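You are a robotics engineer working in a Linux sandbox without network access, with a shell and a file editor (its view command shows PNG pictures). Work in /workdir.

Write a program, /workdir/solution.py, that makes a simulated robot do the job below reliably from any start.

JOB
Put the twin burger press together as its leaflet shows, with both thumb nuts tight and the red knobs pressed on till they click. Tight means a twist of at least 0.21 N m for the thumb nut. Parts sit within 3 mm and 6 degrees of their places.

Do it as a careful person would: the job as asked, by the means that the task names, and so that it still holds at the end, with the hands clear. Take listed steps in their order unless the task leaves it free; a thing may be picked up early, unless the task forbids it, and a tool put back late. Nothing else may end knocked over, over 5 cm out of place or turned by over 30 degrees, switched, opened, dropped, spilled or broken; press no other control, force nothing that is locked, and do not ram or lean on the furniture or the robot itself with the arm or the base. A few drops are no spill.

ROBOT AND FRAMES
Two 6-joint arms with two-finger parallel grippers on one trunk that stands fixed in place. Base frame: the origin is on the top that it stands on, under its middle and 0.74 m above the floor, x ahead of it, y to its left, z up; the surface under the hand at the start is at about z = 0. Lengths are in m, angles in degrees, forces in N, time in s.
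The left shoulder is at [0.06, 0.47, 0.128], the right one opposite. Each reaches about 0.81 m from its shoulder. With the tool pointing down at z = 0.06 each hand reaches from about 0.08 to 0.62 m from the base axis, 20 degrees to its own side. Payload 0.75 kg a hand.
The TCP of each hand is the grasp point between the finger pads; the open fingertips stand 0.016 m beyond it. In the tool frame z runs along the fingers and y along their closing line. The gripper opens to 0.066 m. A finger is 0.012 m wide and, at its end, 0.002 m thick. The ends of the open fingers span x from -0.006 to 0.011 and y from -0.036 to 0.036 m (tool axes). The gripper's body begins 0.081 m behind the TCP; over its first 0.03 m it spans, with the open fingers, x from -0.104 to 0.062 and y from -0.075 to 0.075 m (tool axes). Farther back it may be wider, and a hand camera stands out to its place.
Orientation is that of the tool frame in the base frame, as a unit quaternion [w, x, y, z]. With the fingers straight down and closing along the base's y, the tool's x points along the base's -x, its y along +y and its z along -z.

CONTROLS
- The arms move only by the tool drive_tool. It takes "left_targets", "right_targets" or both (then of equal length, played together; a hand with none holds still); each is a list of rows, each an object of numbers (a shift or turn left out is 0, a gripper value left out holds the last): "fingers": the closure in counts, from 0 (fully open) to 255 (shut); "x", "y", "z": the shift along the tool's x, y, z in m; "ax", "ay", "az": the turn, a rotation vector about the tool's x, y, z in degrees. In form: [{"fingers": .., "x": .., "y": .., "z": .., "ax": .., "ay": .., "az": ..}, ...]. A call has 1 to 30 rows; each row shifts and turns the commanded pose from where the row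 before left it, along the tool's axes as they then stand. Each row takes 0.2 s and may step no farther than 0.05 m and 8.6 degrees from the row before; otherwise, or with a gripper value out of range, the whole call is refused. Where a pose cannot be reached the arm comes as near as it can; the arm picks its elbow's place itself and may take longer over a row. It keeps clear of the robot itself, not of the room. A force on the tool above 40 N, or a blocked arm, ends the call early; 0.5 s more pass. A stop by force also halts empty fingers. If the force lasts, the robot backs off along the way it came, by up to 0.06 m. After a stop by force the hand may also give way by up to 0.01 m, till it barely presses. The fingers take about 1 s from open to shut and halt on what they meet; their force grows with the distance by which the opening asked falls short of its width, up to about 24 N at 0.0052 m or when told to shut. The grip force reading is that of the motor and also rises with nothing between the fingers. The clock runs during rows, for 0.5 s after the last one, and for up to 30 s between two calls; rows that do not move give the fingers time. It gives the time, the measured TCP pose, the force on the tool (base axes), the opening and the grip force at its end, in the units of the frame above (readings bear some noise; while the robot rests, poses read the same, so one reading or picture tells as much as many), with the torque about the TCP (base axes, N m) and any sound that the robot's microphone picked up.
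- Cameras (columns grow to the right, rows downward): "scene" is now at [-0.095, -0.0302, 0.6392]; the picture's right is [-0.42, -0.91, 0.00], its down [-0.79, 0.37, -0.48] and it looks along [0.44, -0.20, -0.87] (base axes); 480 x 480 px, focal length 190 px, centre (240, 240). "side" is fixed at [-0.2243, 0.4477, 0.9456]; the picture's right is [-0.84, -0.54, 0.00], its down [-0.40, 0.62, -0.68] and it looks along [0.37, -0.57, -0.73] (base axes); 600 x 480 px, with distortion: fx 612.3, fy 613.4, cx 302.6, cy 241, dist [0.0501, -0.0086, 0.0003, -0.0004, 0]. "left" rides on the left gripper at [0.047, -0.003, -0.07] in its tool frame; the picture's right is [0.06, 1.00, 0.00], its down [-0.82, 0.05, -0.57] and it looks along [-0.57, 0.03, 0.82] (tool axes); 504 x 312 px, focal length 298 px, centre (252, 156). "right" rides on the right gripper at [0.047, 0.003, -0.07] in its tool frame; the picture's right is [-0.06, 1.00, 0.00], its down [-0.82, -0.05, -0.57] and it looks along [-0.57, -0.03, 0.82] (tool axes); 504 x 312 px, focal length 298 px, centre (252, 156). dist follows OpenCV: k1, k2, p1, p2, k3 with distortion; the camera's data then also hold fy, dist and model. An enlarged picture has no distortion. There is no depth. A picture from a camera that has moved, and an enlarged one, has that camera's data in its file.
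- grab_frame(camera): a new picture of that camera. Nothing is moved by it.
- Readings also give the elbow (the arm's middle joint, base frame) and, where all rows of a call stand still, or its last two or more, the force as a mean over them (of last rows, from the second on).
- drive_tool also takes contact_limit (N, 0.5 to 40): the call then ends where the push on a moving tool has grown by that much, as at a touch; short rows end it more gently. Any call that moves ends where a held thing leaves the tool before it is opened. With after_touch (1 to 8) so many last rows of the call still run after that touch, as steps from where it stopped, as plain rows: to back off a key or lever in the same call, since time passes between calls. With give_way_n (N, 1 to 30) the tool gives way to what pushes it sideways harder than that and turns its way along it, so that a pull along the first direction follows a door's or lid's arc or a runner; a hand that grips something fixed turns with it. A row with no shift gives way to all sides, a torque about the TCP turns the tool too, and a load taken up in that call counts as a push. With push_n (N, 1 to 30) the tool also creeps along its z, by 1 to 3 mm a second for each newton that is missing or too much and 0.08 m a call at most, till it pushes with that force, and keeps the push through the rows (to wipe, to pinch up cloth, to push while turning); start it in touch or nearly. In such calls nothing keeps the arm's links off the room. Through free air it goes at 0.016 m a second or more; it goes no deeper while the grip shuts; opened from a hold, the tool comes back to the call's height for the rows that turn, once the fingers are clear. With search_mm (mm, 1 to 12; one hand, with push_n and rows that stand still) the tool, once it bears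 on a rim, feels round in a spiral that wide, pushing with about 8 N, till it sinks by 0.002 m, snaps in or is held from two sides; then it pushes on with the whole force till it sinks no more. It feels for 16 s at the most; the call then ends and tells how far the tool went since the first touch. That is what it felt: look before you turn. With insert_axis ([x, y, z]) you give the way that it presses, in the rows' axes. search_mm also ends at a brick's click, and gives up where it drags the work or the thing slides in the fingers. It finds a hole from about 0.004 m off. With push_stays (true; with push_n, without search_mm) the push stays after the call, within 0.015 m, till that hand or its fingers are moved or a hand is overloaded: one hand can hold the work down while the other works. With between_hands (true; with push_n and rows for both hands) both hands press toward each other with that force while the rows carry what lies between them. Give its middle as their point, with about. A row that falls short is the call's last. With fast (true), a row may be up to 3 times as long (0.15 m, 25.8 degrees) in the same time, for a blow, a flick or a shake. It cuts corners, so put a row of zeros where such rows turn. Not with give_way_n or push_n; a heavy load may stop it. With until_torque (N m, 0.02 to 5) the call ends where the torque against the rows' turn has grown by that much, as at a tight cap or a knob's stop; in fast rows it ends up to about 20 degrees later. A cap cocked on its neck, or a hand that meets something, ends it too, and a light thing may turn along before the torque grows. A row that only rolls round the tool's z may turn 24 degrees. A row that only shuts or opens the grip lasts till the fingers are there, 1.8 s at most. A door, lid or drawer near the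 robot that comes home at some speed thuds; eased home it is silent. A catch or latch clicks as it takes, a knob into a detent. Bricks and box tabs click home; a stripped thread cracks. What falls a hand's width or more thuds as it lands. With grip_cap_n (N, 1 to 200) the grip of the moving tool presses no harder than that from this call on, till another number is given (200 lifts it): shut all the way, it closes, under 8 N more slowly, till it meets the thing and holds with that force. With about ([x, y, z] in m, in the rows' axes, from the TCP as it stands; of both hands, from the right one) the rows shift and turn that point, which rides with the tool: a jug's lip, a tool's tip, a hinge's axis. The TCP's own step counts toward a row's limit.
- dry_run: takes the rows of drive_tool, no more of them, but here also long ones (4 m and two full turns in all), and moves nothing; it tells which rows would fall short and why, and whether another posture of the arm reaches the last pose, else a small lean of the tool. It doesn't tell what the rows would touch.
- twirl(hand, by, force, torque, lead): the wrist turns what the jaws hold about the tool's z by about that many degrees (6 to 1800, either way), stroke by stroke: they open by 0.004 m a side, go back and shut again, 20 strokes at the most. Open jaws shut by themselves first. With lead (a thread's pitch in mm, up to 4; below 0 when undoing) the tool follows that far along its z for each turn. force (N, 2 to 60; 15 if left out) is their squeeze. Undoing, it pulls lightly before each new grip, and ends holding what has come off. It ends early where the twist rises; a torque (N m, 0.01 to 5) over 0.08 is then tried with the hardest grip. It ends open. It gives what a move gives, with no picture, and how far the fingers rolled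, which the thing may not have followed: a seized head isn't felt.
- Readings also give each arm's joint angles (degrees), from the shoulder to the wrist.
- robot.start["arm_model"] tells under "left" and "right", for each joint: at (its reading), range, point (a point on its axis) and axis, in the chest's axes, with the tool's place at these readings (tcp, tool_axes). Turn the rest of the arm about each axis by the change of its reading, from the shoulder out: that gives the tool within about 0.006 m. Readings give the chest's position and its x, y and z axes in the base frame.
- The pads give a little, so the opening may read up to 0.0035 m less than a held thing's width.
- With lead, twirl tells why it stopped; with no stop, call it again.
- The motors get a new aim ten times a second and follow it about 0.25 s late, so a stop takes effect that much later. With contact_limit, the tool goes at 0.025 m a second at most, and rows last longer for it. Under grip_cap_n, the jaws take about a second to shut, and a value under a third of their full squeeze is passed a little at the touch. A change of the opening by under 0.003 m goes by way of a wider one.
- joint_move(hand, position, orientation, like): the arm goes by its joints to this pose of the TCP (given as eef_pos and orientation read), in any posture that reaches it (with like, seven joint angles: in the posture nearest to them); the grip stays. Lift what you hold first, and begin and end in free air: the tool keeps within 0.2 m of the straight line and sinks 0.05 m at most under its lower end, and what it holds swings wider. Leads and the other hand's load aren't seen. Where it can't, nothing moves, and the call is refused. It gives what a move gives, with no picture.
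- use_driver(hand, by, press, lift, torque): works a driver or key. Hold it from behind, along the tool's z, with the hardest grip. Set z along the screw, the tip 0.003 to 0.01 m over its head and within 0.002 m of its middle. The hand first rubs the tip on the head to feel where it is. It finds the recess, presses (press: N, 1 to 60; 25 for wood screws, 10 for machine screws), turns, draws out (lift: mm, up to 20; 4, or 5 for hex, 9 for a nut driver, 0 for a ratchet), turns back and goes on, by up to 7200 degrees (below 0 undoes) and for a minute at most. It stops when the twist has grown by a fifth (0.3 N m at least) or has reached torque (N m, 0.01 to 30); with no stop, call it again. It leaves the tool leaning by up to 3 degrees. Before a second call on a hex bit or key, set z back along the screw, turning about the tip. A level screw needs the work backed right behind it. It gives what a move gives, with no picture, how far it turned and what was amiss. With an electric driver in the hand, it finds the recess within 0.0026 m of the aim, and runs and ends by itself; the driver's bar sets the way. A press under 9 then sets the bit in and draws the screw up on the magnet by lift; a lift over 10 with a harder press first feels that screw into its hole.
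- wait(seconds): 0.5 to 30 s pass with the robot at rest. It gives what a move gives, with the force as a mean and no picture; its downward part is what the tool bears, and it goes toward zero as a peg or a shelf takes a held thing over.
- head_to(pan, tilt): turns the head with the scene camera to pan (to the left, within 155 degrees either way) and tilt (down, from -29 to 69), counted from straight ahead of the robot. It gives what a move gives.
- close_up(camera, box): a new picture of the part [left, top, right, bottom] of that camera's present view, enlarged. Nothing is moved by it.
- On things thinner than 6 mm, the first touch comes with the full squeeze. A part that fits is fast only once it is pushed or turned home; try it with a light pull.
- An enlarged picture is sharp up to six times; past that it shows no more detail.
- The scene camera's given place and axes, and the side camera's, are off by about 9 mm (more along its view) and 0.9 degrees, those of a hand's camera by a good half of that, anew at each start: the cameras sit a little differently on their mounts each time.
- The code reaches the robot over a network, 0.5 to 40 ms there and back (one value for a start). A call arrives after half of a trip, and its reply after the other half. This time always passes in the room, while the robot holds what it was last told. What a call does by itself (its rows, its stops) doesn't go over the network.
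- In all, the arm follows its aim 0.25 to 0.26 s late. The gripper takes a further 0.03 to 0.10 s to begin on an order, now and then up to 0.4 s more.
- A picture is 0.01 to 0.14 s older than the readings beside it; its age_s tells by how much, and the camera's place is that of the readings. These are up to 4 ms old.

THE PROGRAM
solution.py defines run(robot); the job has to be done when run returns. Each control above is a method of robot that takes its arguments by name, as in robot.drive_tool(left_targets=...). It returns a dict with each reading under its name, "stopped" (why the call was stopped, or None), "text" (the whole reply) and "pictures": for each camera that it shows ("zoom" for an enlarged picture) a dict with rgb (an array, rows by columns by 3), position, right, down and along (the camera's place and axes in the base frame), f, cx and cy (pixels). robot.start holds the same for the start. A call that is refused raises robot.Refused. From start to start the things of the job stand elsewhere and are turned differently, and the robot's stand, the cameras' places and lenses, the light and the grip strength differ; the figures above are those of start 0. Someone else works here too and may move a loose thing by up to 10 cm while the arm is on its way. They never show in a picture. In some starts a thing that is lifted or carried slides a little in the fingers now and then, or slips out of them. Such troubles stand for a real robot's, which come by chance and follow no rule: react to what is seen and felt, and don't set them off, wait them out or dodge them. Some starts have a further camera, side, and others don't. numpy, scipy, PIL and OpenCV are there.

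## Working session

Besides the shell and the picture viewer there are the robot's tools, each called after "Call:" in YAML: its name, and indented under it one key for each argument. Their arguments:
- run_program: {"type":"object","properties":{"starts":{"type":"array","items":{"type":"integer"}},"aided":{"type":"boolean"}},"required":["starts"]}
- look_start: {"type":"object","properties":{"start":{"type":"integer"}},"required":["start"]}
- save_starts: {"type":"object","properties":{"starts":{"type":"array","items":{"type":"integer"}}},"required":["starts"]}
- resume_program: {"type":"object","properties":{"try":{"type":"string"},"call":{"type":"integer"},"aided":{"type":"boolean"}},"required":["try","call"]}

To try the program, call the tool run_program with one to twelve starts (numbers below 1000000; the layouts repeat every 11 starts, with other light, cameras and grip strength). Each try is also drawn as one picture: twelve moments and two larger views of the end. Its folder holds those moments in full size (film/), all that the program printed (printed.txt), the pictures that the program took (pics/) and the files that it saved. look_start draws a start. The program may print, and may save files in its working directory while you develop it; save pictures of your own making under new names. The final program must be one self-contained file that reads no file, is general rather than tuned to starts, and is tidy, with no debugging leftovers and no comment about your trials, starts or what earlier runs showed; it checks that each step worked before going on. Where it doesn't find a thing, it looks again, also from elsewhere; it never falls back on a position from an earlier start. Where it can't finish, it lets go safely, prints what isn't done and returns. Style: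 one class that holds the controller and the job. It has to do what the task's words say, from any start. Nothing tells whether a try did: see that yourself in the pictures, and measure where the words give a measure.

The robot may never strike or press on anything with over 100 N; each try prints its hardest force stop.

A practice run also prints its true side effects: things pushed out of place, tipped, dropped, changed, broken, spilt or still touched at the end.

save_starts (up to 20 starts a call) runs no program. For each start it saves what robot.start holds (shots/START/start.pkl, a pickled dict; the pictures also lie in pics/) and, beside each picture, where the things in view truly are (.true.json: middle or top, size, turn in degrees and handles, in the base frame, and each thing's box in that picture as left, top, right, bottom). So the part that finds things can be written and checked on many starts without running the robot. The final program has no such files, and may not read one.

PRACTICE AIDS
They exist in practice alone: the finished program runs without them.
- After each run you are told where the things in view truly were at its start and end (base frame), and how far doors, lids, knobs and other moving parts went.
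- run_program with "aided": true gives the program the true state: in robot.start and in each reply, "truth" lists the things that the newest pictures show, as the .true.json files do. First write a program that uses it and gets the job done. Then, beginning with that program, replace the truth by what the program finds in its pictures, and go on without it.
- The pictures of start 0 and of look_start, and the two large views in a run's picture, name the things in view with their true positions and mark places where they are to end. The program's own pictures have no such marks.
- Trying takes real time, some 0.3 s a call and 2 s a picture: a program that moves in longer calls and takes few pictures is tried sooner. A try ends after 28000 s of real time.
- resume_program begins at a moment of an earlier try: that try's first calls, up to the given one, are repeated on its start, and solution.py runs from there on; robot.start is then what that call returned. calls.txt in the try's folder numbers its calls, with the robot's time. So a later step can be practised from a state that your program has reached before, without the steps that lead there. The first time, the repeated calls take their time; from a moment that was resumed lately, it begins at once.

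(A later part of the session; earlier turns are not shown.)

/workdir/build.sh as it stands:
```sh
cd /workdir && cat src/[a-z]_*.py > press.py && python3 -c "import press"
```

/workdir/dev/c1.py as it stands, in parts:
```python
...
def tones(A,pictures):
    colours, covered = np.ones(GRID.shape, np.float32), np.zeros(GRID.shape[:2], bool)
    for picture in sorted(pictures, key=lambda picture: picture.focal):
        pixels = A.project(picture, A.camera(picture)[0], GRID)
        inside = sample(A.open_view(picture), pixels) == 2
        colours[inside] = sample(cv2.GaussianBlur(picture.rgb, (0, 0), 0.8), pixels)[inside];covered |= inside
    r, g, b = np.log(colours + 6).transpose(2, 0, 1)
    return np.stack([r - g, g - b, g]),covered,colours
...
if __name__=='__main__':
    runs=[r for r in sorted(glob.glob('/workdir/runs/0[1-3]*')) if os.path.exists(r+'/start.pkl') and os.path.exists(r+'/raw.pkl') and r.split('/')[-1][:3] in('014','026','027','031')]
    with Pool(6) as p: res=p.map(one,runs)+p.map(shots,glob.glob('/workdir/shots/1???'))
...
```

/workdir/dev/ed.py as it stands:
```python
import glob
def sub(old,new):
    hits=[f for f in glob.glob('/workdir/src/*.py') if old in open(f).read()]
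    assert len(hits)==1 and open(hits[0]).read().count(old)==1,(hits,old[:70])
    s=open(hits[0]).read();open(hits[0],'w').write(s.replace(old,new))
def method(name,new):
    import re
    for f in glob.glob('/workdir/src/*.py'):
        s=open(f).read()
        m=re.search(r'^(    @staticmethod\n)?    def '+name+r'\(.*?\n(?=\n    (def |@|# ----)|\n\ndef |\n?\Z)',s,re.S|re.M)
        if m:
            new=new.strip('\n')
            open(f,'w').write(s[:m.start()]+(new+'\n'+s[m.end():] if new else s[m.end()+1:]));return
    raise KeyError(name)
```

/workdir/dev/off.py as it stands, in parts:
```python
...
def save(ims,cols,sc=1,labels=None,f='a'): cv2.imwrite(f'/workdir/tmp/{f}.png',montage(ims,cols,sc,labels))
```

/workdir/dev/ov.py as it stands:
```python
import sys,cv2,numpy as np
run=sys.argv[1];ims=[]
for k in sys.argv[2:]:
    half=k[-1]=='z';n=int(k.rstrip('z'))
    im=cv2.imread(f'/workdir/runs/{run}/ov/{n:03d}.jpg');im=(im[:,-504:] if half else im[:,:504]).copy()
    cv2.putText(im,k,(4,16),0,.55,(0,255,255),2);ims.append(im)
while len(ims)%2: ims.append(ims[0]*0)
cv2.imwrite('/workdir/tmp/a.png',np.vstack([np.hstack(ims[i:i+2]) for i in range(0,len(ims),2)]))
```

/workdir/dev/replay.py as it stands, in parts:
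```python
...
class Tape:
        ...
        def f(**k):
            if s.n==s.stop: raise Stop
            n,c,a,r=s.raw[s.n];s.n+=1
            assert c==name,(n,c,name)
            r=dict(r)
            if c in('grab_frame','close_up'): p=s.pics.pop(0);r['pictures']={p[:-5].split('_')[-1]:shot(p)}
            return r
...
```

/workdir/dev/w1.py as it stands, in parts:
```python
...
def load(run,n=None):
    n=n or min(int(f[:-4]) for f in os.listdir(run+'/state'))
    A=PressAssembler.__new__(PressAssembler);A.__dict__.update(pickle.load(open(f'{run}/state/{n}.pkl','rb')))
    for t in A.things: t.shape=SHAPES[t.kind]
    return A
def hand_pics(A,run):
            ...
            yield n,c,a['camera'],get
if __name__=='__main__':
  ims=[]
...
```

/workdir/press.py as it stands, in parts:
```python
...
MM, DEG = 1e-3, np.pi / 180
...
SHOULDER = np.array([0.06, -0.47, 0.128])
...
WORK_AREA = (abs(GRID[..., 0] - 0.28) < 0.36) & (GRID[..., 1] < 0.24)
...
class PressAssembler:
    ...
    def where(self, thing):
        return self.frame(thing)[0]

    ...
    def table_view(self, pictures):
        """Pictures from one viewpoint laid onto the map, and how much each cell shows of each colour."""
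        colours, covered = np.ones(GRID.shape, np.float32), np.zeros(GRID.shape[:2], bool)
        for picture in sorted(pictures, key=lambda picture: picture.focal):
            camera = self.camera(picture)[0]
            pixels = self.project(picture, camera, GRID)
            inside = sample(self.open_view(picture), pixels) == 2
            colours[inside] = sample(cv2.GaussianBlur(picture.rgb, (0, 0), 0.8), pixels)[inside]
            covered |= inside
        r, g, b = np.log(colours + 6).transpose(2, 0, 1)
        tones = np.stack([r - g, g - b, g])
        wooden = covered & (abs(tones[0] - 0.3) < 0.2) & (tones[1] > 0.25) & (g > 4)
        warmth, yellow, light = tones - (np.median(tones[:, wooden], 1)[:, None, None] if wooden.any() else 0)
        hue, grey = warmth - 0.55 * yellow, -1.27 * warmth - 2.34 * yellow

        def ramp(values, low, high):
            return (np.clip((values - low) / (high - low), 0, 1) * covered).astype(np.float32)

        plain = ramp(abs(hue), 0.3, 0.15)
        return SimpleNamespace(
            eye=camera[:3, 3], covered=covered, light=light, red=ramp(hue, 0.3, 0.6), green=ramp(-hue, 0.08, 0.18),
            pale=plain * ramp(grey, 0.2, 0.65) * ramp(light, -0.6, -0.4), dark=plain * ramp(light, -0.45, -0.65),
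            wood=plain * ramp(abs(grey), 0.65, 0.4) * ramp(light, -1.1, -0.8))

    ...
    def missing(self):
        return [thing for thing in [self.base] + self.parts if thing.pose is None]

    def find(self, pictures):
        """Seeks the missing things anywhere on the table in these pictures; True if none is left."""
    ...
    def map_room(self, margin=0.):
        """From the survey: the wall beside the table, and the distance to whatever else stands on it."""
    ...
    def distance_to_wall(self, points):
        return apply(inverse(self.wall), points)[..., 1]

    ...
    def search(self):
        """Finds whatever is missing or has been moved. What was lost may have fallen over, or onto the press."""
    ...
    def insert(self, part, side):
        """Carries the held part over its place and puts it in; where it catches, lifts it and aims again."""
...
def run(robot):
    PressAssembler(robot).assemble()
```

Call:
save_starts:
  starts: [1040,1041,1042,1043,1044,1045,1046,1047,1048,1049,1050,1051,1052,1053,1054,1055,1056,1057,1058,1059]

```text
shots/1040: start.pkl, pics/000_scene.true.json, pics/000_right.true.json, pics/000_left.true.json, pics/000_side.true.json
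shots/1041: start.pkl, pics/000_scene.true.json, pics/000_right.true.json, pics/000_left.true.json, pics/000_side.true.json
shots/1042: start.pkl, pics/000_scene.true.json, pics/000_right.true.json, pics/000_left.true.json, pics/000_side.true.json
shots/1043: start.pkl, pics/000_scene.true.json, pics/000_right.true.json, pics/000_left.true.json, pics/000_side.true.json
shots/1044: start.pkl, pics/000_scene.true.json, pics/000_right.true.json, pics/000_left.true.json, pics/000_side.true.json
shots/1045: start.pkl, pics/000_scene.true.json, pics/000_right.true.json, pics/000_left.true.json, pics/000_side.true.json
shots/1046: start.pkl, pics/000_scene.true.json, pics/000_right.true.json, pics/000_left.true.json, pics/000_side.true.json
shots/1047: start.pkl, pics/000_scene.true.json, pics/000_right.true.json, pics/000_left.true.json, pics/000_side.true.json
shots/1048: start.pkl, pics/000_scene.true.json, pics/000_right.true.json, pics/000_left.true.json, pics/000_side.true.json
shots/1049: start.pkl, pics/000_scene.true.json, pics/000_right.true.json, pics/000_left.true.json, pics/000_side.true.json
shots/1050: start.pkl, pics/000_scene.true.json, pics/000_right.true.json, pics/000_left.true.json, pics/000_side.true.json
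shots/1051: start.pkl, pics/000_scene.true.json, pics/000_right.true.json, pics/000_left.true.json, pics/000_side.true.json
shots/1052: start.pkl, pics/000_scene.true.json, pics/000_right.true.json, pics/000_left.true.json, pics/000_side.true.json
shots/1053: start.pkl, pics/000_scene.true.json, pics/000_right.true.json, pics/000_left.true.json, pics/000_side.true.json
shots/1054: start.pkl, pics/000_scene.true.json, pics/000_right.true.json, pics/000_left.true.json, pics/000_side.true.json
shots/1055: start.pkl, pics/000_scene.true.json, pics/000_right.true.json, pics/000_left.true.json, pics/000_side.true.json
shots/1056: start.pkl, pics/000_scene.true.json, pics/000_right.true.json, pics/000_left.true.json, pics/000_side.true.json
shots/1057: start.pkl, pics/000_scene.true.json, pics/000_right.true.json, pics/000_left.true.json, pics/000_side.true.json
shots/1058: start.pkl, pics/000_scene.true.json, pics/000_right.true.json, pics/000_left.true.json, pics/000_side.true.json
shots/1059: start.pkl, pics/000_scene.true.json, pics/000_right.true.json, pics/000_left.true.json, pics/000_side.true.json
```

Call:
save_starts:
  starts: [1060,1061,1062,1063,1064,1065,1066,1067,1068,1069,1070,1071,1072,1073,1074,1075,1076,1077,1078,1079]

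```text
shots/1060: start.pkl, pics/000_scene.true.json, pics/000_right.true.json, pics/000_left.true.json, pics/000_side.true.json
shots/1061: start.pkl, pics/000_scene.true.json, pics/000_right.true.json, pics/000_left.true.json, pics/000_side.true.json
shots/1062: start.pkl, pics/000_scene.true.json, pics/000_right.true.json, pics/000_left.true.json, pics/000_side.true.json
shots/1063: start.pkl, pics/000_scene.true.json, pics/000_right.true.json, pics/000_left.true.json, pics/000_side.true.json
shots/1064: start.pkl, pics/000_scene.true.json, pics/000_right.true.json, pics/000_left.true.json, pics/000_side.true.json
shots/1065: start.pkl, pics/000_scene.true.json, pics/000_right.true.json, pics/000_left.true.json, pics/000_side.true.json
shots/1066: start.pkl, pics/000_scene.true.json, pics/000_right.true.json, pics/000_left.true.json, pics/000_side.true.json
shots/1067: start.pkl, pics/000_scene.true.json, pics/000_right.true.json, pics/000_left.true.json, pics/000_side.true.json
shots/1068: start.pkl, pics/000_scene.true.json, pics/000_right.true.json, pics/000_left.true.json, pics/000_side.true.json
shots/1069: start.pkl, pics/000_scene.true.json, pics/000_right.true.json, pics/000_left.true.json, pics/000_side.true.json
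shots/1070: start.pkl, pics/000_scene.true.json, pics/000_right.true.json, pics/000_left.true.json, pics/000_side.true.json
shots/1071: start.pkl, pics/000_scene.true.json, pics/000_right.true.json, pics/000_left.true.json, pics/000_side.true.json
shots/1072: start.pkl, pics/000_scene.true.json, pics/000_right.true.json, pics/000_left.true.json, pics/000_side.true.json
shots/1073: start.pkl, pics/000_scene.true.json, pics/000_right.true.json, pics/000_left.true.json, pics/000_side.true.json
shots/1074: start.pkl, pics/000_scene.true.json, pics/000_right.true.json, pics/000_left.true.json, pics/000_side.true.json
shots/1075: start.pkl, pics/000_scene.true.json, pics/000_right.true.json, pics/000_left.true.json, pics/000_side.true.json
shots/1076: start.pkl, pics/000_scene.true.json, pics/000_right.true.json, pics/000_left.true.json, pics/000_side.true.json
shots/1077: start.pkl, pics/000_scene.true.json, pics/000_right.true.json, pics/000_left.true.json, pics/000_side.true.json
shots/1078: start.pkl, pics/000_scene.true.json, pics/000_right.true.json, pics/000_left.true.json, pics/000_side.true.json
shots/1079: start.pkl, pics/000_scene.true.json, pics/000_right.true.json, pics/000_left.true.json, pics/000_side.true.json
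```

Call:
save_starts:
  starts: [1080,1081,1082,1083,1084,1085,1086,1087,1088,1089,1090,1091,1092,1093,1094,1095,1096,1097,1098,1099]

```text
shots/1080: start.pkl, pics/000_scene.true.json, pics/000_right.true.json, pics/000_left.true.json, pics/000_side.true.json
shots/1081: start.pkl, pics/000_scene.true.json, pics/000_right.true.json, pics/000_left.true.json, pics/000_side.true.json
shots/1082: start.pkl, pics/000_scene.true.json, pics/000_right.true.json, pics/000_left.true.json, pics/000_side.true.json
shots/1083: start.pkl, pics/000_scene.true.json, pics/000_right.true.json, pics/000_left.true.json, pics/000_side.true.json
shots/1084: start.pkl, pics/000_scene.true.json, pics/000_right.true.json, pics/000_left.true.json, pics/000_side.true.json
shots/1085: start.pkl, pics/000_scene.true.json, pics/000_right.true.json, pics/000_left.true.json, pics/000_side.true.json
shots/1086: start.pkl, pics/000_scene.true.json, pics/000_right.true.json, pics/000_left.true.json, pics/000_side.true.json
shots/1087: start.pkl, pics/000_scene.true.json, pics/000_right.true.json, pics/000_left.true.json, pics/000_side.true.json
shots/1088: start.pkl, pics/000_scene.true.json, pics/000_right.true.json, pics/000_left.true.json, pics/000_side.true.json
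shots/1089: start.pkl, pics/000_scene.true.json, pics/000_right.true.json, pics/000_left.true.json, pics/000_side.true.json
shots/1090: start.pkl, pics/000_scene.true.json, pics/000_right.true.json, pics/000_left.true.json, pics/000_side.true.json
shots/1091: start.pkl, pics/000_scene.true.json, pics/000_right.true.json, pics/000_left.true.json, pics/000_side.true.json
shots/1092: start.pkl, pics/000_scene.true.json, pics/000_right.true.json, pics/000_left.true.json, pics/000_side.true.json
shots/1093: start.pkl, pics/000_scene.true.json, pics/000_right.true.json, pics/000_left.true.json, pics/000_side.true.json
shots/1094: start.pkl, pics/000_scene.true.json, pics/000_right.true.json, pics/000_left.true.json, pics/000_side.true.json
shots/1095: start.pkl, pics/000_scene.true.json, pics/000_right.true.json, pics/000_left.true.json, pics/000_side.true.json
shots/1096: start.pkl, pics/000_scene.true.json, pics/000_right.true.json, pics/000_left.true.json, pics/000_side.true.json
shots/1097: start.pkl, pics/000_scene.true.json, pics/000_right.true.json, pics/000_left.true.json, pics/000_side.true.json
shots/1098: start.pkl, pics/000_scene.true.json, pics/000_right.true.json, pics/000_left.true.json, pics/000_side.true.json
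shots/1099: start.pkl, pics/000_scene.true.json, pics/000_right.true.json, pics/000_left.true.json, pics/000_side.true.json
```

```bash
cd /workdir/dev; cat > c2.py <<'EOF'
from c1 import *
def stat(d):
    st=pickle.load(open(d+'/start.pkl','rb'));out=[]
    for cam in 'scene','right','left':
        im=np.asarray(st['pictures'][cam]['rgb'],np.float32);l=np.log(im+6)
        y=l[...,0]-l[...,2];top=l[...,1]>3.5;w=top&(abs(y-np.percentile(y[top],88))<.12)
        g=im[...,1];lap=cv2.Laplacian(g,-1);noise=np.median(abs(lap[w]))
        gr=np.hypot(cv2.Sobel(g,-1,1,0),cv2.Sobel(g,-1,0,1));e=gr>np.percentile(gr,99)
        g2=cv2.GaussianBlur(g,(0,0),1.5);sharp=np.median(gr[e]/np.hypot(cv2.Sobel(g2,-1,1,0),cv2.Sobel(g2,-1,0,1))[e].clip(1))
        out.append([np.median((l[...,0]-l[...,1])[w]),np.median((l[...,1]-l[...,2])[w]),np.median(l[...,1][w]),noise,sharp,(im.max(2)>250).mean()])
    return out
D=sorted(glob.glob('/workdir/shots/*'));X=np.array([stat(d) for d in D])
for k,cam in enumerate(('scene','right','left')):
    print(cam);print(np.percentile(X[:,k],[0,2,10,50,90,98,100],axis=0))
Z=abs(X-np.median(X,0))/(np.percentile(abs(X-np.median(X,0)),75,axis=0)+.01)
sc=Z[:,:2,:5].max(2);ims=[];lab_=[]
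for i in np.argsort(-sc.ravel())[:12]:
    n,k=divmod(i,2);cam=('scene','right')[k];print(D[n].split('/')[-1],cam,X[n,k]);ims.append(cv2.resize(cv2.imread(f'{D[n]}/pics/000_{cam}.png'),(320,240)));lab_.append(D[n].split('/')[-1])
save(ims,4,1,lab_)
EOF
python3 c2.py
```

```text
scene
[[0.15 0.35 4.73 3.   2.16 0.  ]
 [0.18 0.36 4.74 3.   2.19 0.  ]
 [0.2  0.38 4.8  3.   2.23 0.  ]
 [0.24 0.42 4.95 4.   2.46 0.  ]
 [0.28 0.46 5.11 5.   2.79 0.  ]
 [0.32 0.49 5.16 6.   2.96 0.04]
 [0.43 0.53 5.24 7.   3.3  0.07]]
right
[[0.14 0.37 4.61 2.   1.58 0.  ]
 [0.17 0.38 4.63 2.   1.61 0.  ]
 [0.21 0.41 4.71 2.   1.8  0.  ]
 [0.25 0.45 4.86 3.   2.13 0.  ]
 [0.29 0.48 5.04 4.   2.47 0.01]
 [0.31 0.49 5.12 5.   2.55 0.13]
 [0.33 0.51 5.19 6.   2.61 0.16]]
left
[[0.18 0.35 4.55 2.   1.55 0.  ]
 [0.18 0.36 4.64 2.   1.6  0.  ]
 [0.21 0.4  4.76 2.   1.68 0.  ]
 [0.26 0.44 4.94 3.   2.09 0.  ]
 [0.29 0.47 5.07 5.   2.47 0.02]
 [0.3  0.49 5.16 5.   2.62 0.12]
 [0.32 0.53 5.26 5.   2.65 0.23]]
1097 scene [0.43 0.53 4.78 5.   2.7  0.  ]
1045 scene [0.24 0.42 4.91 4.   3.3  0.  ]
1043 right [0.2  0.4  5.19 6.   2.16 0.1 ]
1042 scene [0.21 0.43 5.14 7.   2.69 0.  ]
1061 scene [0.23 0.39 4.96 7.   2.81 0.  ]
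1059 right [0.14 0.41 4.8  3.   2.38 0.  ]
1077 right [0.14 0.37 4.72 2.   1.98 0.  ]
1072 scene [0.15 0.4  4.79 4.   2.39 0.  ]
1031 scene [0.23 0.45 4.94 4.   2.99 0.  ]
0 scene [0.16 0.36 4.81 5.   2.22 0.  ]
1044 right [0.23 0.38 4.81 5.   2.03 0.  ]
1014 right [0.17 0.38 4.74 5.   2.29 0.  ]
```

View /workdir/tmp/a.png

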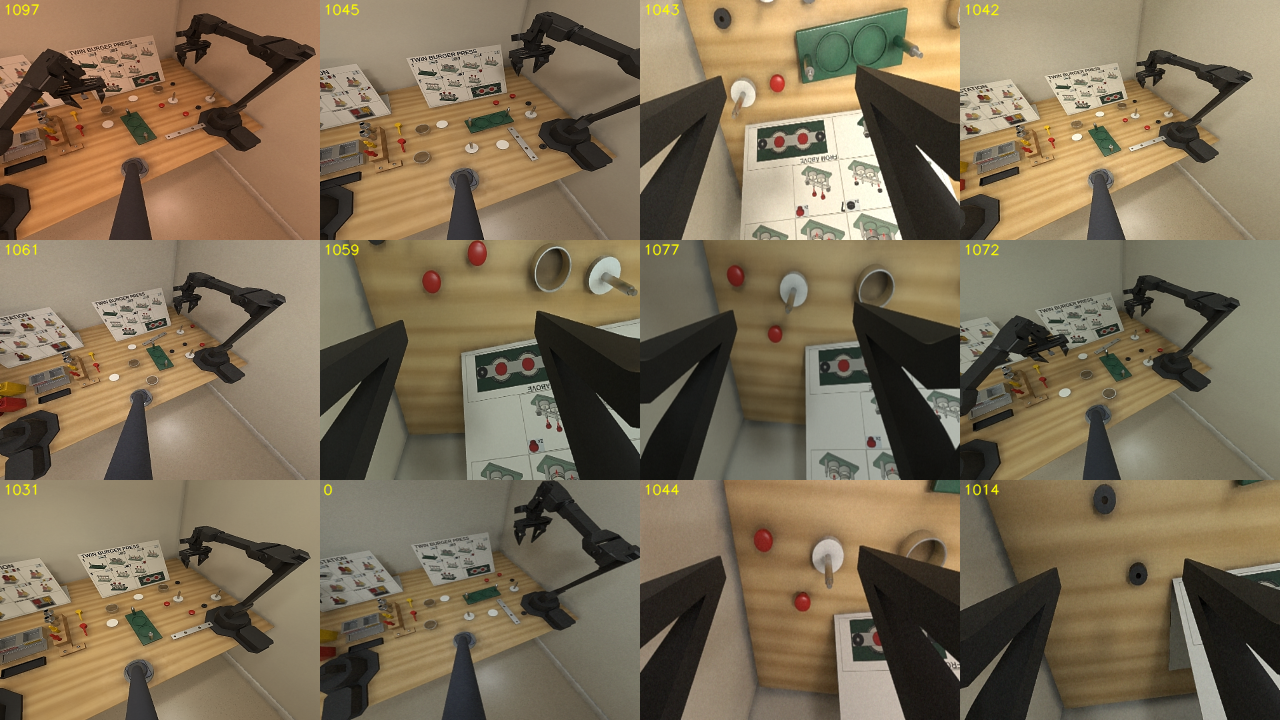

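```bash
cd /workdir; cat > tmp/e1.py <<'EOF'
import sys; sys.path.insert(0,'dev')
from ed import *
sub('''        wooden = covered & (abs(tones[0] - 0.3) < 0.2) & (tones[1] > 0.25) & (g > 4)
        warmth, yellow, light = tones - (np.median(tones[:, wooden], 1)[:, None, None] if wooden.any() else 0)
''','''        wooden = covered & WORK_AREA & (g > 4)
        if wooden.any():
            wooden &= abs(r - b - np.percentile((r - b)[wooden], 80, method="lower")) < 0.22
            tones -= np.median(tones[:, wooden], 1)[:, None, None]
        warmth, yellow, light = tones
''')
EOF
python3 tmp/e1.py; sh build.sh; cd dev; cat > c3.py <<'EOF'
from w1 import *
from multiprocessing import Pool
def one(run):
    class R: start=pickle.load(open(run+'/start.pkl','rb'))
    A=PressAssembler(R);G=list(hand_pics(A,run))
    P=[g() for n,c,cam,g in [x for x in G if x[2]=='scene'][:7]]
    A.first_survey=P;A.find(P);A.map_room()
    if run.endswith('62'):
        v=A.table_view(P);f=lambda *c:(np.dstack(c).clip(0,1)*255).astype(np.uint8)[::-1,::-1]
        save([f(v.pale,v.green,v.red),f(v.dark,v.wood,A.clutter)],2,.8)
    return f"{run[-2:]} {A.distance_to_wall(SHOULDER)/MM:.0f} {','.join(t.kind for t in A.missing())}"
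if __name__=='__main__':
    runs=[r for r in sorted(glob.glob('/workdir/runs/0[1-3]*')) if r.split('/')[-1][:3] in('026','027','031')]
    with Pool(2) as p: print(' | '.join(p.map(one,runs)))
EOF
time python3 c3.py
```

```text
33 141  | 34 121  | 35 185  | 36 134  | 37 141  | 38 165 bridge,plunger | 39 170  | 40 181  | 41 179  | 42 133  | 43 147  | 44 124 nut | 45 133  | 46 178  | 47 130 nut,nut | 48 126  | 49 158  | 50 185  | 51 178  | 52 164 plunger,nut | 53 141  | 54 131  | 55 148  | 56 134  | 57 176 nut,nut | 58 139  | 59 132  | 60 181  | 61 180  | 62 172  | 63 200  | 64 133  | 65 134 plunger,knob | 66 113 
real	2m28.907s
user	4m43.673s
sys	0m1.692s
```

View /workdir/tmp/a.png

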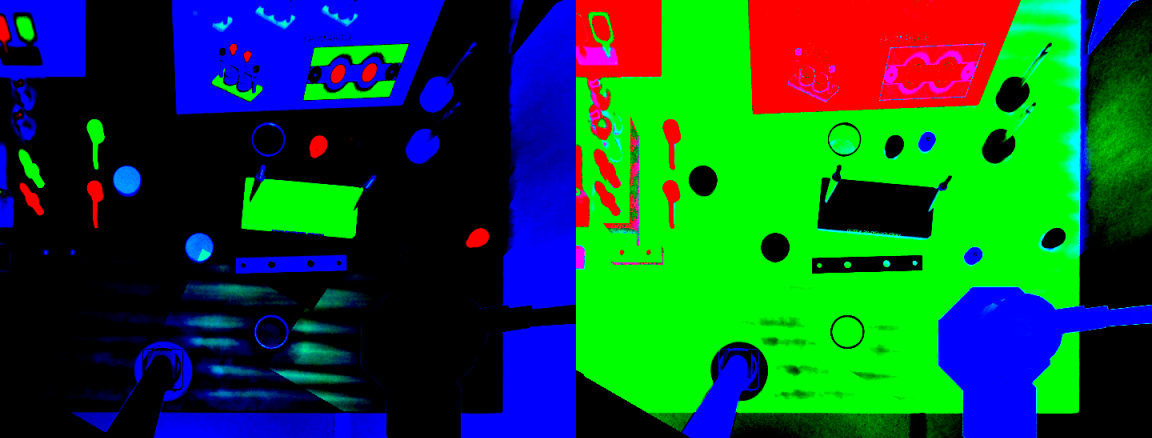

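```bash
cd /workdir; cat > tmp/e1.py <<'EOF'
import sys; sys.path.insert(0,'dev')
from ed import *
sub('''        warmth, yellow, light = tones
''','''        warmth, yellow, light = tones
        warmth = np.where(colours[..., 0] > 248, np.maximum(warmth, 0.55 * yellow), warmth)
''')
EOF
python3 tmp/e1.py; sh build.sh; grep -n -E "!!|try#" runs/031_start6[45]/log.txt | cut -c1-170
```

```text
runs/031_start64/log.txt:476: 425  510.0    !! insert the bridge does not go in
runs/031_start65/log.txt:168: 166  196.5    !! insert the disc has shifted in the fingers
runs/031_start65/log.txt:380: 358  431.7    !! insert the plunger has shifted in the fingers
runs/031_start65/log.txt:590: 549  664.4    !! insert the plunger has shifted in the fingers
runs/031_start65/log.txt:727: 658  788.9    !! insert the plunger does not go in
```

```bash
cd /workdir; W=150 dev/L 031_start65 335 690 | grep -v -E "choose|back_off|let_go|fit#.* ring ok" | cut -c1-140 | sed -E 's/ [0-9]+\.[0-9] / /' | head -90
```

```text
 342 fit#96 plunger ok 0.74 0.31 0.49 at [261. -145.3 30.] d [-0.1 -0.1 0.] tilt [0.1 -0.7] in hand [2.7 -0.4 64.1] 0 
 346 fit#99 plunger ok 0.79 0.78 0.78 at [259.6 -147.8 59.2] d [0. -0.5 -0.] tilt [0.3 0.3] in hand [2.2 -0.4 64.1] 0 
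 346 >> lower_in plunger 1
 358 fit#102 plunger ok 0.74 0.41 0.89 at [259.8 -143.4 53.7] d [-1.7 2.9 23.8] tilt [-2.9 12.9] in hand [5.7 -1.3 40.3] 14 
 358 fit#104 ring NO 0.00 0.00 at [261. -147.8 17.5] d [0. 0. 0.] tilt [-1.2 1.5] on base [35.2 -0.6 17.4] 
 358 !! insert the plunger has shifted in the fingers
 358 >> recover plunger 1 plunger
 361 >> set_aside plunger
 364 fit#105 plunger ok 0.37 0.55 at [381.4 -241.1 32.] d [-2. -4. -0.6] tilt [0.7 0.9] in hand [1.2 -1. 39.8] 16 
 369 LAY plunger [381. -241.1 31.5] tilt 1 yaw 70
 369 >> search
 372 >> mend_rings
 377 >> take plunger
 382 fit#109 plunger ok 0.41 0.72 at [379.9 -244. 15.6] d [-1.1 -3. -15.9] tilt [0.1 0.5] 
 387 fit#110 plunger ok 0.72 0.87 at [383.3 -241.3 0.8] d [3.4 2.7 -14.8] tilt [-0. 0.1] 
 392 fit#111 plunger ok 0.92 at [383.1 -241.1 0.3] d [-0.2 0.2 -0.5] tilt [-0. -0.] 
 396 fit#112 plunger ok 0.91 at [383. -240.7 0.3] d [-0.1 0.5 0.] tilt [-0. -0.] 
 407 fit#113 plunger ok 0.77 0.77 0.77 at [383.4 -240.5 30.5] d [0.1 -0.1 0.2] tilt [-0.2 0.] in hand [2.6 -0.2 63.2] 0 
 407 >> insert plunger 1
 411 fit#114 plunger ok 0.77 0.77 0.77 at [259.1 -147.9 114.9] d [0. -0. 0.] tilt [0.1 -0.3] in hand [2.6 -0.2 63.2] 0 
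 414 fit#117 plunger ok 0.75 0.74 0.74 at [260.4 -144.9 62.2] d [-0. 0. -0.] tilt [-0.1 -0.7] in hand [2.6 -0.2 63.2] 0 
 414 >> lower_in plunger 1
 427 fit#120 plunger ok 0.78 0.78 0.77 at [260.2 -147.4 27.3] d [0. 0. -0.] tilt [0.1 0.] in hand [2.6 -0.1 63.2] 0 
 432 fit#124 plunger ok 0.92 at [260.2 -147.4 27.1] d [1.4 0.4 -0.] tilt [0.3 -0.1] on base [36.2 -1.1 27.] 
 432 >> do_step plunger -1
 432 >> take plunger
 449 fit#125 plunger ok 0.89 at [187.6 -546.8 -0.] d [-4.1 0.5 -0.] tilt [0. 0.] 
 453 fit#126 plunger ok 0.84 0.84 at [188.8 -546.4 -0.] d [1.2 0.4 -0.] tilt [0. 0.] 
 466 fit#127 plunger ok 0.95 at [211.5 -539.6 25.8] d [-0.1 -0.5 0.4] tilt [0.6 0.5] in hand [-37.7 -0.4 46.2] 48 
 466 >> set_aside plunger
 470 fit#128 plunger ok 0.99 at [322. -444.7 23.8] d [-0. 0.1 0.] tilt [-0.1 0.2] in hand [-37.7 -0.3 46.1] 48 
 479 LAY plunger [323.7 -444.9 1.2] tilt 0 yaw 46
 479 >> take plunger
 484 fit#129 plunger ok 0.91 at [322.5 -445.3 0.] d [-1.2 -0.4 0.] tilt [0. 0.] 
 488 fit#130 plunger ok 0.92 at [322.6 -445.1 -0.] d [0.1 0.3 -0.] tilt [0. 0.] 
 499 fit#131 plunger ok 0.83 0.83 0.83 at [322.1 -446.3 29.] d [-0.3 0. 0.] tilt [-0.3 0.1] in hand [2.5 0. 62.6] 0 
 499 >> insert plunger -1
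 503 fit#132 plunger ok 0.83 0.81 0.81 at [252.5 -219.4 115.7] d [0. 0. -0.1] tilt [0.2 0.1] in hand [2.5 0. 62.7] 0 
 506 fit#135 plunger ok 0.85 at [255. -219.9 58.3] d [0. -0. -0.1] tilt [0.2 -0.1] in hand [2.5 0. 62.8] 0 
 506 >> lower_in plunger -1
 519 fit#138 plunger ok 0.75 0.73 0.85 at [254.5 -222.1 40.6] d [0.4 -2.1 13.] tilt [-2.8 -6.2] in hand [4.4 -1.1 49.8] 7 
 522 fit#141 plunger ok 0.73 0.74 0.75 at [254.2 -220.1 58.8] d [0.1 0.1 0.1] tilt [0.2 0.2] in hand [4.3 -1.2 49.7] 7 
 522 >> lower_in plunger -1
 530 fit#144 plunger ok 0.68 0.77 0.77 at [254.8 -220.2 42.9] d [0.3 -2.2 0.4] tilt [-0.7 0.8] in hand [6.2 -2.2 49.6] 6 
 534 fit#147 plunger ok 0.48 0.72 0.67 at [253.9 -210.2 58.6] d [-0.1 5.4 -1.] tilt [0.6 -3.3] in hand [1. -0.3 50.2] 9 
 534 >> lower_in plunger -1
 549 fit#150 plunger ok 0.53 0.70 0.89 at [254.1 -216.8 49.3] d [-0.2 1.7 11.8] tilt [-2.6 -5.9] in hand [1.2 0.4 38.2] 15 
 549 fit#152 ring NO 0.00 0.00 at [254.6 -214.3 16.4] d [0. 0. 0.] tilt [-0.6 6.] on base [-31.8 -0.4 16.5] 
 549 !! insert the plunger has shifted in the fingers
 549 >> recover plunger -1 plunger
 552 >> set_aside plunger
 555 fit#153 plunger NO 0.37 0.43 at [375.9 -250.8 26.8] d [0. 0. 0.] tilt [-0.7 -0.5] in hand [1.2 0.4 38.2] 15 
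 560 LAY plunger [375.1 -251.7 25.2] tilt 1 yaw -164
 560 >> search
 562 >> take plunger
 567 fit#154 plunger ok 0.59 0.74 at [374.4 -252.9 9.3] d [-0.7 -1.2 -16.] tilt [-0. 0.3] 
 572 fit#155 plunger ok 0.91 at [375.8 -250.7 1.6] d [1.4 2.2 -7.7] tilt [0.1 -0.2] 
 576 fit#156 plunger ok 0.91 at [376.2 -250.7 1.] d [0.4 -0. -0.5] tilt [0.1 -0.1] 
 587 fit#157 plunger ok 0.83 0.83 0.83 at [373.8 -252.4 26.6] d [0.4 -0.2 0.1] tilt [0.8 0.6] in hand [3.9 -0.4 63.] 0 
 587 >> insert plunger -1
 591 fit#158 plunger ok 0.85 0.84 0.84 at [253.9 -216.9 117.2] d [-0. 0. -0.1] tilt [-0.3 -0.3] in hand [3.8 -0.3 63.1] 0 
 591 fit#160 ring NO 0.62 0.47 at [254.4 -214.4 16.4] d [0. 0. 0.] tilt [-0.7 6.1] on base [-31.8 -0.5 16.5] 
 594 fit#161 plunger ok 0.84 0.84 0.84 at [254.3 -212.3 60.2] d [-0. -0. -0.] tilt [-0.2 -0.5] in hand [3.8 -0.3 63.2] 0 
 594 fit#163 ring NO 0.47 0.00 at [254.5 -214.2 16.4] d [0. 0. 0.] tilt [-0.9 6.1] on base [-31.8 -0.6 16.4] 
 594 >> lower_in plunger -1
 603 fit#164 plunger ok 0.85 0.84 0.84 at [254.4 -209.7 48.6] d [-0.4 -0.2 0.] tilt [0.3 -0.3] in hand [4.2 -0. 63.1] 0 
 603 fit#166 ring NO 0.35 0.44 at [254.4 -214.7 16.4] d [0. 0. 0.] tilt [-0.9 6.2] on base [-31.9 -0.6 16.5] 
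 606 fit#167 plunger ok 0.88 at [253.3 -212.5 54.9] d [-0. -0. -0.] tilt [0.6 0.3] in hand [4.2 -0. 63.2] 1 
 606 fit#169 ring NO 0.43 0.00 at [254.4 -214.7 16.4] d [0. 0. 0.] tilt [-1. 6.2] on base [-31.9 -0.6 16.5] 
 606 >> lower_in plunger -1
 612 fit#170 plunger ok 0.84 0.87 0.87 at [254.9 -211.3 48.5] d [-0.3 0.1 0.] tilt [-0. -0.2] in hand [4.2 0.3 63.1] 1 
 612 fit#172 ring NO 0.36 0.35 at [254.2 -214.8 16.5] d [0. 0. 0.] tilt [-0.8 6.2] on base [-31.9 -0.5 16.5] 
 615 fit#173 plunger ok 0.88 at [252.4 -212.9 54.2] d [-0.1 0.1 0.] tilt [0.6 0.1] in hand [4.2 0.4 63.1] 1 
 615 fit#175 ring NO 0.45 0.00 at [254.3 -214.6 16.5] d [0. 0. 0.] tilt [-0.9 6.3] on base [-31.9 -0.6 16.5] 
 615 >> lower_in plunger -1
 623 fit#176 plunger ok 0.85 0.85 0.85 at [255.7 -210.5 48.5] d [-0. 0. 0.] tilt [-0.2 -0.1] in hand [4.2 0.4 63.1] 1 
 623 fit#178 ring NO 0.35 0.62 at [254.6 -214.8 16.5] d [0. 0. 0.] tilt [-0.8 6.2] on base [-31.9 -0.5 16.6] 
 626 fit#179 plunger ok 0.85 0.84 0.84 at [253.5 -212. 55.9] d [-0.1 0. -0.] tilt [0.5 0.2] in hand [4.2 0.5 63.1] 1 
 626 fit#181 ring NO 0.38 0.00 at [254.3 -214.9 16.5] d [0. 0. 0.] tilt [-0.9 6.2] on base [-31.9 -0.6 16.6] 
 626 >> lower_in plunger -1
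 633 fit#182 plunger ok 0.85 at [253.4 -210. 48.2] d [-0.2 0. 0.] tilt [0.3 -0.6] in hand [4.2 0.7 63.1] 1 
 633 fit#184 ring NO 0.33 0.62 at [254.4 -214.7 16.7] d [0. 0. 0.] tilt [-1.2 6.3] on base [-31.9 -0.7 16.8] 
 636 fit#185 plunger ok 0.86 at [253. -212.6 54.2] d [-0. 0.1 0.] tilt [0.4 0.5] in hand [4.2 0.7 63.1] 1 
 636 fit#187 ring NO 0.53 0.00 at [254.6 -214.8 16.7] d [0. 0. 0.] tilt [-1.2 6.3] on base [-31.9 -0.7 16.7] 
 636 >> lower_in plunger -1
 643 fit#188 plunger ok 0.85 at [253.9 -210.2 48.1] d [-0.3 -0.1 0.] tilt [0.2 -0.6] in hand [4.4 0.9 63.] 1 
 643 fit#190 ring NO 0.40 0.62 at [254.4 -214.4 16.7] d [0. 0. 0.] tilt [-1.2 6.3] on base [-31.9 -0.7 16.7] 
 646 fit#191 plunger ok 0.87 at [252.3 -212.1 55.9] d [0.2 -0.1 -0.] tilt [0.3 0.6] in hand [4.3 0.7 63.] 1 
 646 fit#193 ring NO 0.00 0.00 at [254.6 -214.5 16.6] d [0. 0. 0.] tilt [-1.2 6.3] on base [-31.9 -0.7 16.7] 
 646 >> lower_in plunger -1
```

```bash
cd /workdir; awk '($1>=342 && $1<=358) || ($1>=506 && $1<=519)' runs/031_start65/log.txt | grep -v choose | sed -E 's/ +/ /g; s/\[ /[/g; s/ \]/]/g' | cut -c1-135; cd dev; python3 ov.py 031_start65 99 101 102 137 138 140 144 149
```

```text
 342 411.0 fit#96 plunger ok 0.74 0.31 0.49 at [261. -145.3 30.] d [-0.1 -0.1 0.] tilt [0.1 -0.7] in hand [2.7 -0.4 64.1] 0 
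 342 411.0 fit#97 base ok 0.71 0.66 at [257.4 -183. 0.] d [-0. 0. 0.] tilt [0.2 -0.1] yaw 84.8
 342 411.0 fit#98 ring ok 0.80 0.84 at [261.2 -147.7 17.5] d [0. -0. -0.1] tilt [-1.2 1.3] on base [35.5 -0.6 17.4] 
 342 411.0 miss [2. 2.7 0.6]
 343 414.1 move 5 to [261.4 -149.5 123.2] err [0.5 -2.2 -10.] lag 0.8 F [0.1 0.5 -3.4]
 344 415.6 move 3 to [261.4 -149.5 123.2] err [-0.8 0. 0.2] lag 0.9 F [0.7 0.4 -2.5]
 346 415.6 fit#99 plunger ok 0.79 0.78 0.78 at [259.6 -147.8 59.2] d [0. -0.5 -0.] tilt [0.3 0.3] in hand [2.2 -0.4 64.1] 0 
 346 415.6 fit#100 base ok 0.85 at [257.3 -183.4 0.] d [-0.1 -0.5 -0.] tilt [0.2 -0.1] yaw 84.7
 346 415.6 fit#101 ring ok 0.89 at [261.2 -148.5 17.4] d [0. -0.2 -0.] tilt [-1.2 1.5] on base [35.2 -0.7 17.4] 
 346 415.6 >> lower_in plunger 1
 347 417.9 move 4 to [262. -149.8 118.5] err [-0.2 0.9 2.] lag 0.7 F [0.4 1.5 0.8]
 348 419.6 move 4 to [262. -149.8 115.5] err [-0.5 -0.1 0.2] lag 0.7 F [-0.2 0.4 0.2]
 349 420.7 move 1 to [262.1 -150.2 115.6] err [-0.1 0.1 -0.2] lag 0.7 F [-0.1 0.6 0.1]
 350 422.2 move 3 to [262. -149.8 112.4] err [0.8 0.9 2.] lag 0.5 F [-1.6 -2. -1.2]
 351 423.7 move 3 to [262. -149.8 111.5] err [-0.7 -0.9 -0.2] lag 0.5 F [-0.1 0.5 0.5]
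 352 425.1 move 2 to [262. -149.8 109.2] err [0.3 -0.7 0.] lag 0.7 F [-0.1 0.3 1.1]
 353 426.8 move 4 to [261.5 -149.8 103.2] err [-0.4 1.2 -0.1] lag 0.7 F [0.7 0.1 0.9]
 354 428.5 move 4 to [261.5 -149.8 97.1] err [0.7 -0.7 0.5] lag 0.4 F [-0.1 0.8 0.9]
 355 430.2 move 4 to [261.5 -149.8 91.6] err [0.5 0.5 2.5] lag 0.5 F [-0.5 -1.4 9.5]
 356 431.7 move 3 to [261.5 -149.8 91.2] err [0.6 0.7 2.7] lag 0.4 F [-0.2 -0.6 12.8]
 358 431.7 fit#102 plunger ok 0.74 0.41 0.89 at [259.8 -143.4 53.7] d [-1.7 2.9 23.8] tilt [-2.9 12.9] in hand [5.7 -1.3 40.3] 14 
 358 431.7 fit#103 base ok 0.77 0.69 at [257.1 -182.7 0.] d [-0.2 0.7 0.] tilt [0.2 -0.1] yaw 84.6
 358 431.7 fit#104 ring NO 0.00 0.00 at [261. -147.8 17.5] d [0. 0. 0.] tilt [-1.2 1.5] on base [35.2 -0.6 17.4] 
 358 431.7 miss [3.6 26.6 13.5]
 358 431.7 !! insert the plunger has shifted in the fingers
 358 431.7 >> recover plunger 1 plunger
 506 613.2 fit#135 plunger ok 0.85 at [255. -219.9 58.3] d [0. -0. -0.1] tilt [0.2 -0.1] in hand [2.5 0. 62.8] 0 
 506 613.2 fit#136 base ok 0.94 at [256.4 -183. 0.] d [-0.2 0.1 0.] tilt [0.2 -0.1] yaw 86.3
 506 613.2 fit#137 ring ok 0.92 at [254.4 -219.3 17.] d [0. -0. 0.] tilt [0.2 -0.2] on base [-36.4 -0.3 17.] 
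 506 613.2 >> lower_in plunger -1
 507 615.4 move 4 to [255.4 -217.1 115.8] err [-0.7 1. 0.2] lag 0.5 F [0.7 -0.1 1.]
 508 616.9 move 3 to [255.4 -217.1 113.7] err [0.7 -0.7 -0.5] lag 0.5 F [-0.1 0.4 0.5]
 509 618.0 move 1 to [255.5 -217.4 113.3] err [-0.4 -0.2 -0.1] lag 0.5 F [0.1 -0.2 0.6]
 510 619.1 move 1 to [255.4 -217.2 113.2] err [-0.2 -0.1 -0.3] lag 0.5 F [-0.5 -0.6 0.5]
 511 620.6 move 3 to [255.3 -217.1 109.9] err [1.3 0.1 0.2] lag 0.5 F [0.1 -0.1 0.9]
 512 622.2 move 3 to [255.3 -217.1 107.7] err [-0.2 0.7 1.] lag 0.4 F [0.3 0.2 0.7]
 513 623.5 move 2 to [255.3 -217.1 107.7] err [0.2 0.1 -0.2] lag 0.6 F [0.3 0.7 0.6]
 514 625.2 move 4 to [255. -216.6 101.6] err [0.2 -0.7 -0.3] lag 0.4 F [0.1 -0.1 0.6]
 515 626.9 move 4 to [255. -216.6 95.3] err [-1.1 0.8 -0.5] lag 0.5 F [0.1 0.5 0.7]
 516 628.7 move 4 to [255. -216.6 89.7] err [-0.1 -0.9 0.7] lag 0.3 F [-0.2 0.5 0.6]
 519 628.7 fit#138 plunger ok 0.75 0.73 0.85 at [254.5 -222.1 40.6] d [0.4 -2.1 13.] tilt [-2.8 -6.2] in hand [4.4 -1.1 49.8] 7 
 519 628.7 fit#139 base ok 0.97 at [255.9 -182.6 0.] d [-0.5 0.3 0.] tilt [0.2 -0.1] yaw 86.0
 519 628.7 fit#140 ring ok 1.00 at [253.5 -219.1 17.] d [-0.1 -0.1 -0.] tilt [0.2 -0.3] on base [-36.5 -0.2 17.] 
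 519 628.7 miss [3.7 13.9 6.8]
```

View /workdir/tmp/a.png

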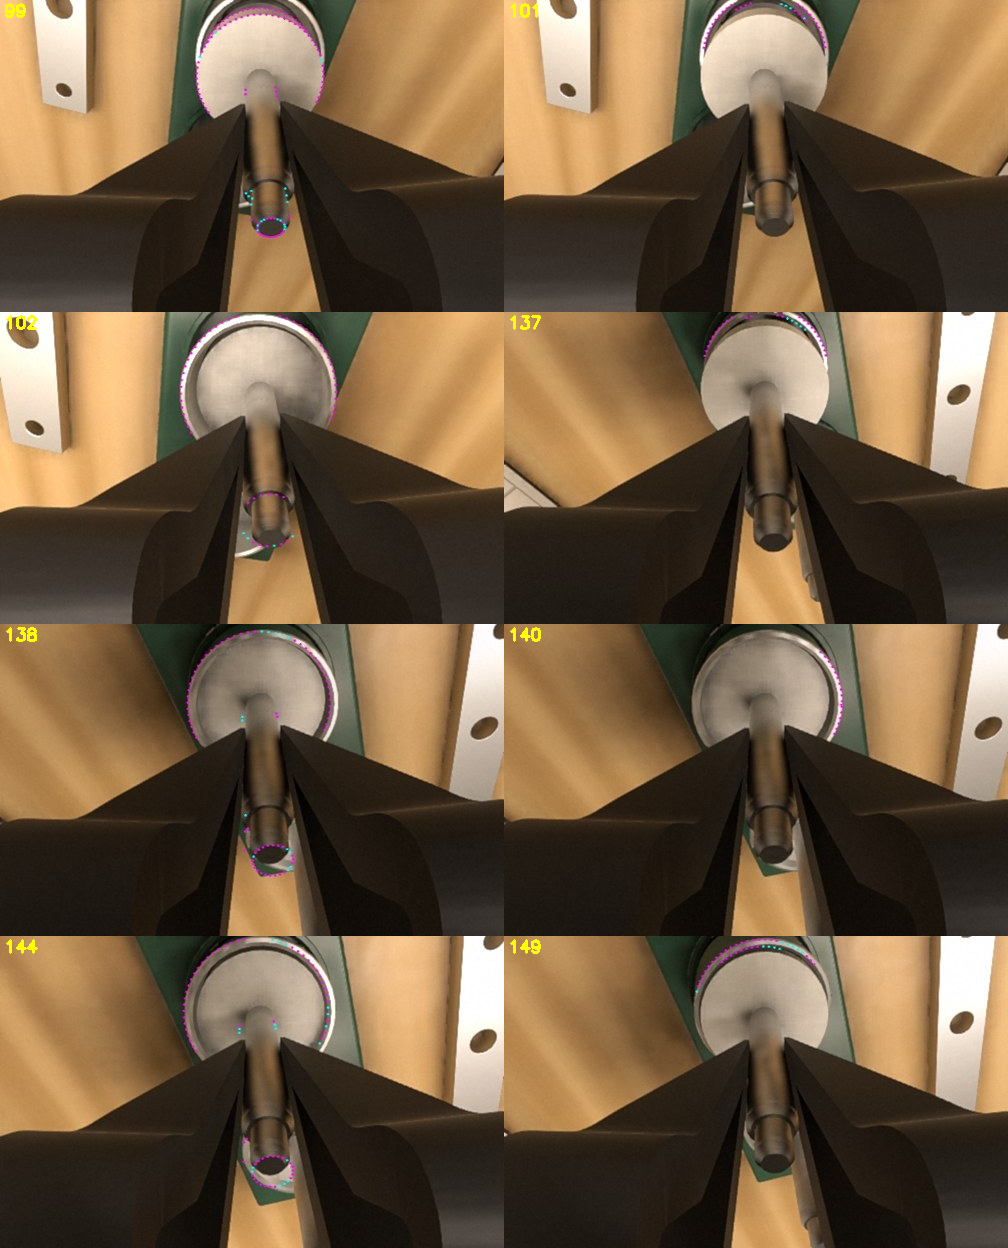

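```bash
cd /workdir; python3 - <<'EOF'
import re,glob,collections
rows=[];first=collections.defaultdict(list)
for f in sorted(glob.glob('runs/0[23]*/log.txt')):
    if f[5:8] not in('026','027','031'): continue
    prev=''
    for l in open(f):
        m=re.search(r'fit#(\d+) (\w+) (ok|NO) ([\d. ]+) at \[(.*?)\] d \[(.*?)\] tilt \[(.*?)\] in hand',l)
        if m:
            sh=list(map(float,m[4].split()));first[f[5:8],m[2]].append(sh[0])
            if max(sh)>=sh[0]+.08 and sh[0]>.55: rows.append(f"{f[5:8]}_{f[14:16]} #{m[1]} {m[2]} {m[4]} z{m[5].split()[2]} d[{' '.join(m[6].split())}] t[{' '.join(m[7].split())}]")
print('\n'.join(rows))
import numpy as np
for k,v in first.items():
    if k[0]=='031' or k[1]=='plunger': print(k,len(v),np.percentile(v,[2,10,25,50,90]).round(2))
EOF
```

```text
026_34 #45 disc 0.85 0.94 z126.1 d[1.7 1.5 1.7] t[0.1 0.6]
026_38 #104 plunger 0.56 0.89 z109.2 d[-0.3 -0.2 -4.5] t[-0.3 0.5]
026_38 #110 plunger 0.79 0.89 z26.3 d[1.1 -0.4 -2.6] t[0.4 0.3]
026_39 #34 ring 0.62 0.98 z19.4 d[0.7 1.1 0.3] t[-2.3 -3.7]
026_39 #36 ring 0.68 0.91 z28.4 d[-0.7 -0.9 -0.1] t[2.1 3.]
026_39 #130 nut 0.58 0.74 0.76 z98.8 d[0.2 -0.8 0.8] t[-0.5 3.8]
026_40 #51 disc 0.58 1.00 z60.2 d[0. 2. 0.3] t[0.3 -0.4]
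026_42 #111 bridge 0.56 0.94 z157.3 d[0.1 -1. -1.6] t[0.7 -0.2]
026_43 #212 knob 0.58 0.93 z148.3 d[-0.2 -0.2 -4.3] t[2.2 0.6]
027_47 #80 plunger 0.62 0.85 0.85 z116.4 d[0.1 0.6 -3.3] t[-0.6 -1.4]
027_52 #89 plunger 0.73 0.91 z106.6 d[-0.3 -0.5 -2.9] t[0.3 1.3]
027_52 #109 plunger 0.58 0.86 z26.5 d[-0.4 -1.4 -2.7] t[0.3 0.5]
027_54 #128 bridge 0.57 0.99 z113.2 d[-0.1 -1.2 -2.5] t[0.1 -3.8]
027_54 #170 nut 0.62 0.91 z110.5 d[0. 0.3 -2.7] t[0.8 0.9]
031_57 #105 plunger 0.64 0.90 z60.6 d[0.6 1.6 -0.7] t[-2.3 -4.6]
031_58 #103 bridge 0.67 0.99 z160.8 d[0.1 -0.9 -0.7] t[-1. -1.]
031_64 #111 bridge 0.65 0.97 z109.3 d[-0.1 -0.4 0.3] t[-0.1 2.8]
031_64 #123 bridge 0.63 1.00 z110.7 d[-0. -0.1 -0.1] t[-0.3 2.2]
031_65 #102 plunger 0.74 0.41 0.89 z53.7 d[-1.7 2.9 23.8] t[-2.9 12.9]
031_65 #138 plunger 0.75 0.73 0.85 z40.6 d[0.4 -2.1 13.] t[-2.8 -6.2]
031_65 #144 plunger 0.68 0.77 0.77 z42.9 d[0.3 -2.2 0.4] t[-0.7 0.8]
('026', 'plunger') 98 [0.69 0.82 0.84 0.87 0.92]
('027', 'plunger') 96 [0.57 0.81 0.85 0.87 0.94]
('031', 'fingers') 11 [0.97 0.98 0.98 0.99 1.  ]
('031', 'ring') 90 [0.82 0.88 0.91 0.94 0.97]
('031', 'disc') 89 [0.91 0.94 0.96 0.98 1.  ]
('031', 'plunger') 124 [0.37 0.73 0.77 0.83 0.88]
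('031', 'bridge') 59 [0.63 0.92 0.96 0.98 1.  ]
('031', 'nut') 98 [0.86 0.9  0.91 0.94 0.99]
('031', 'knob') 85 [0.88 0.91 0.93 0.97 1.  ]
```

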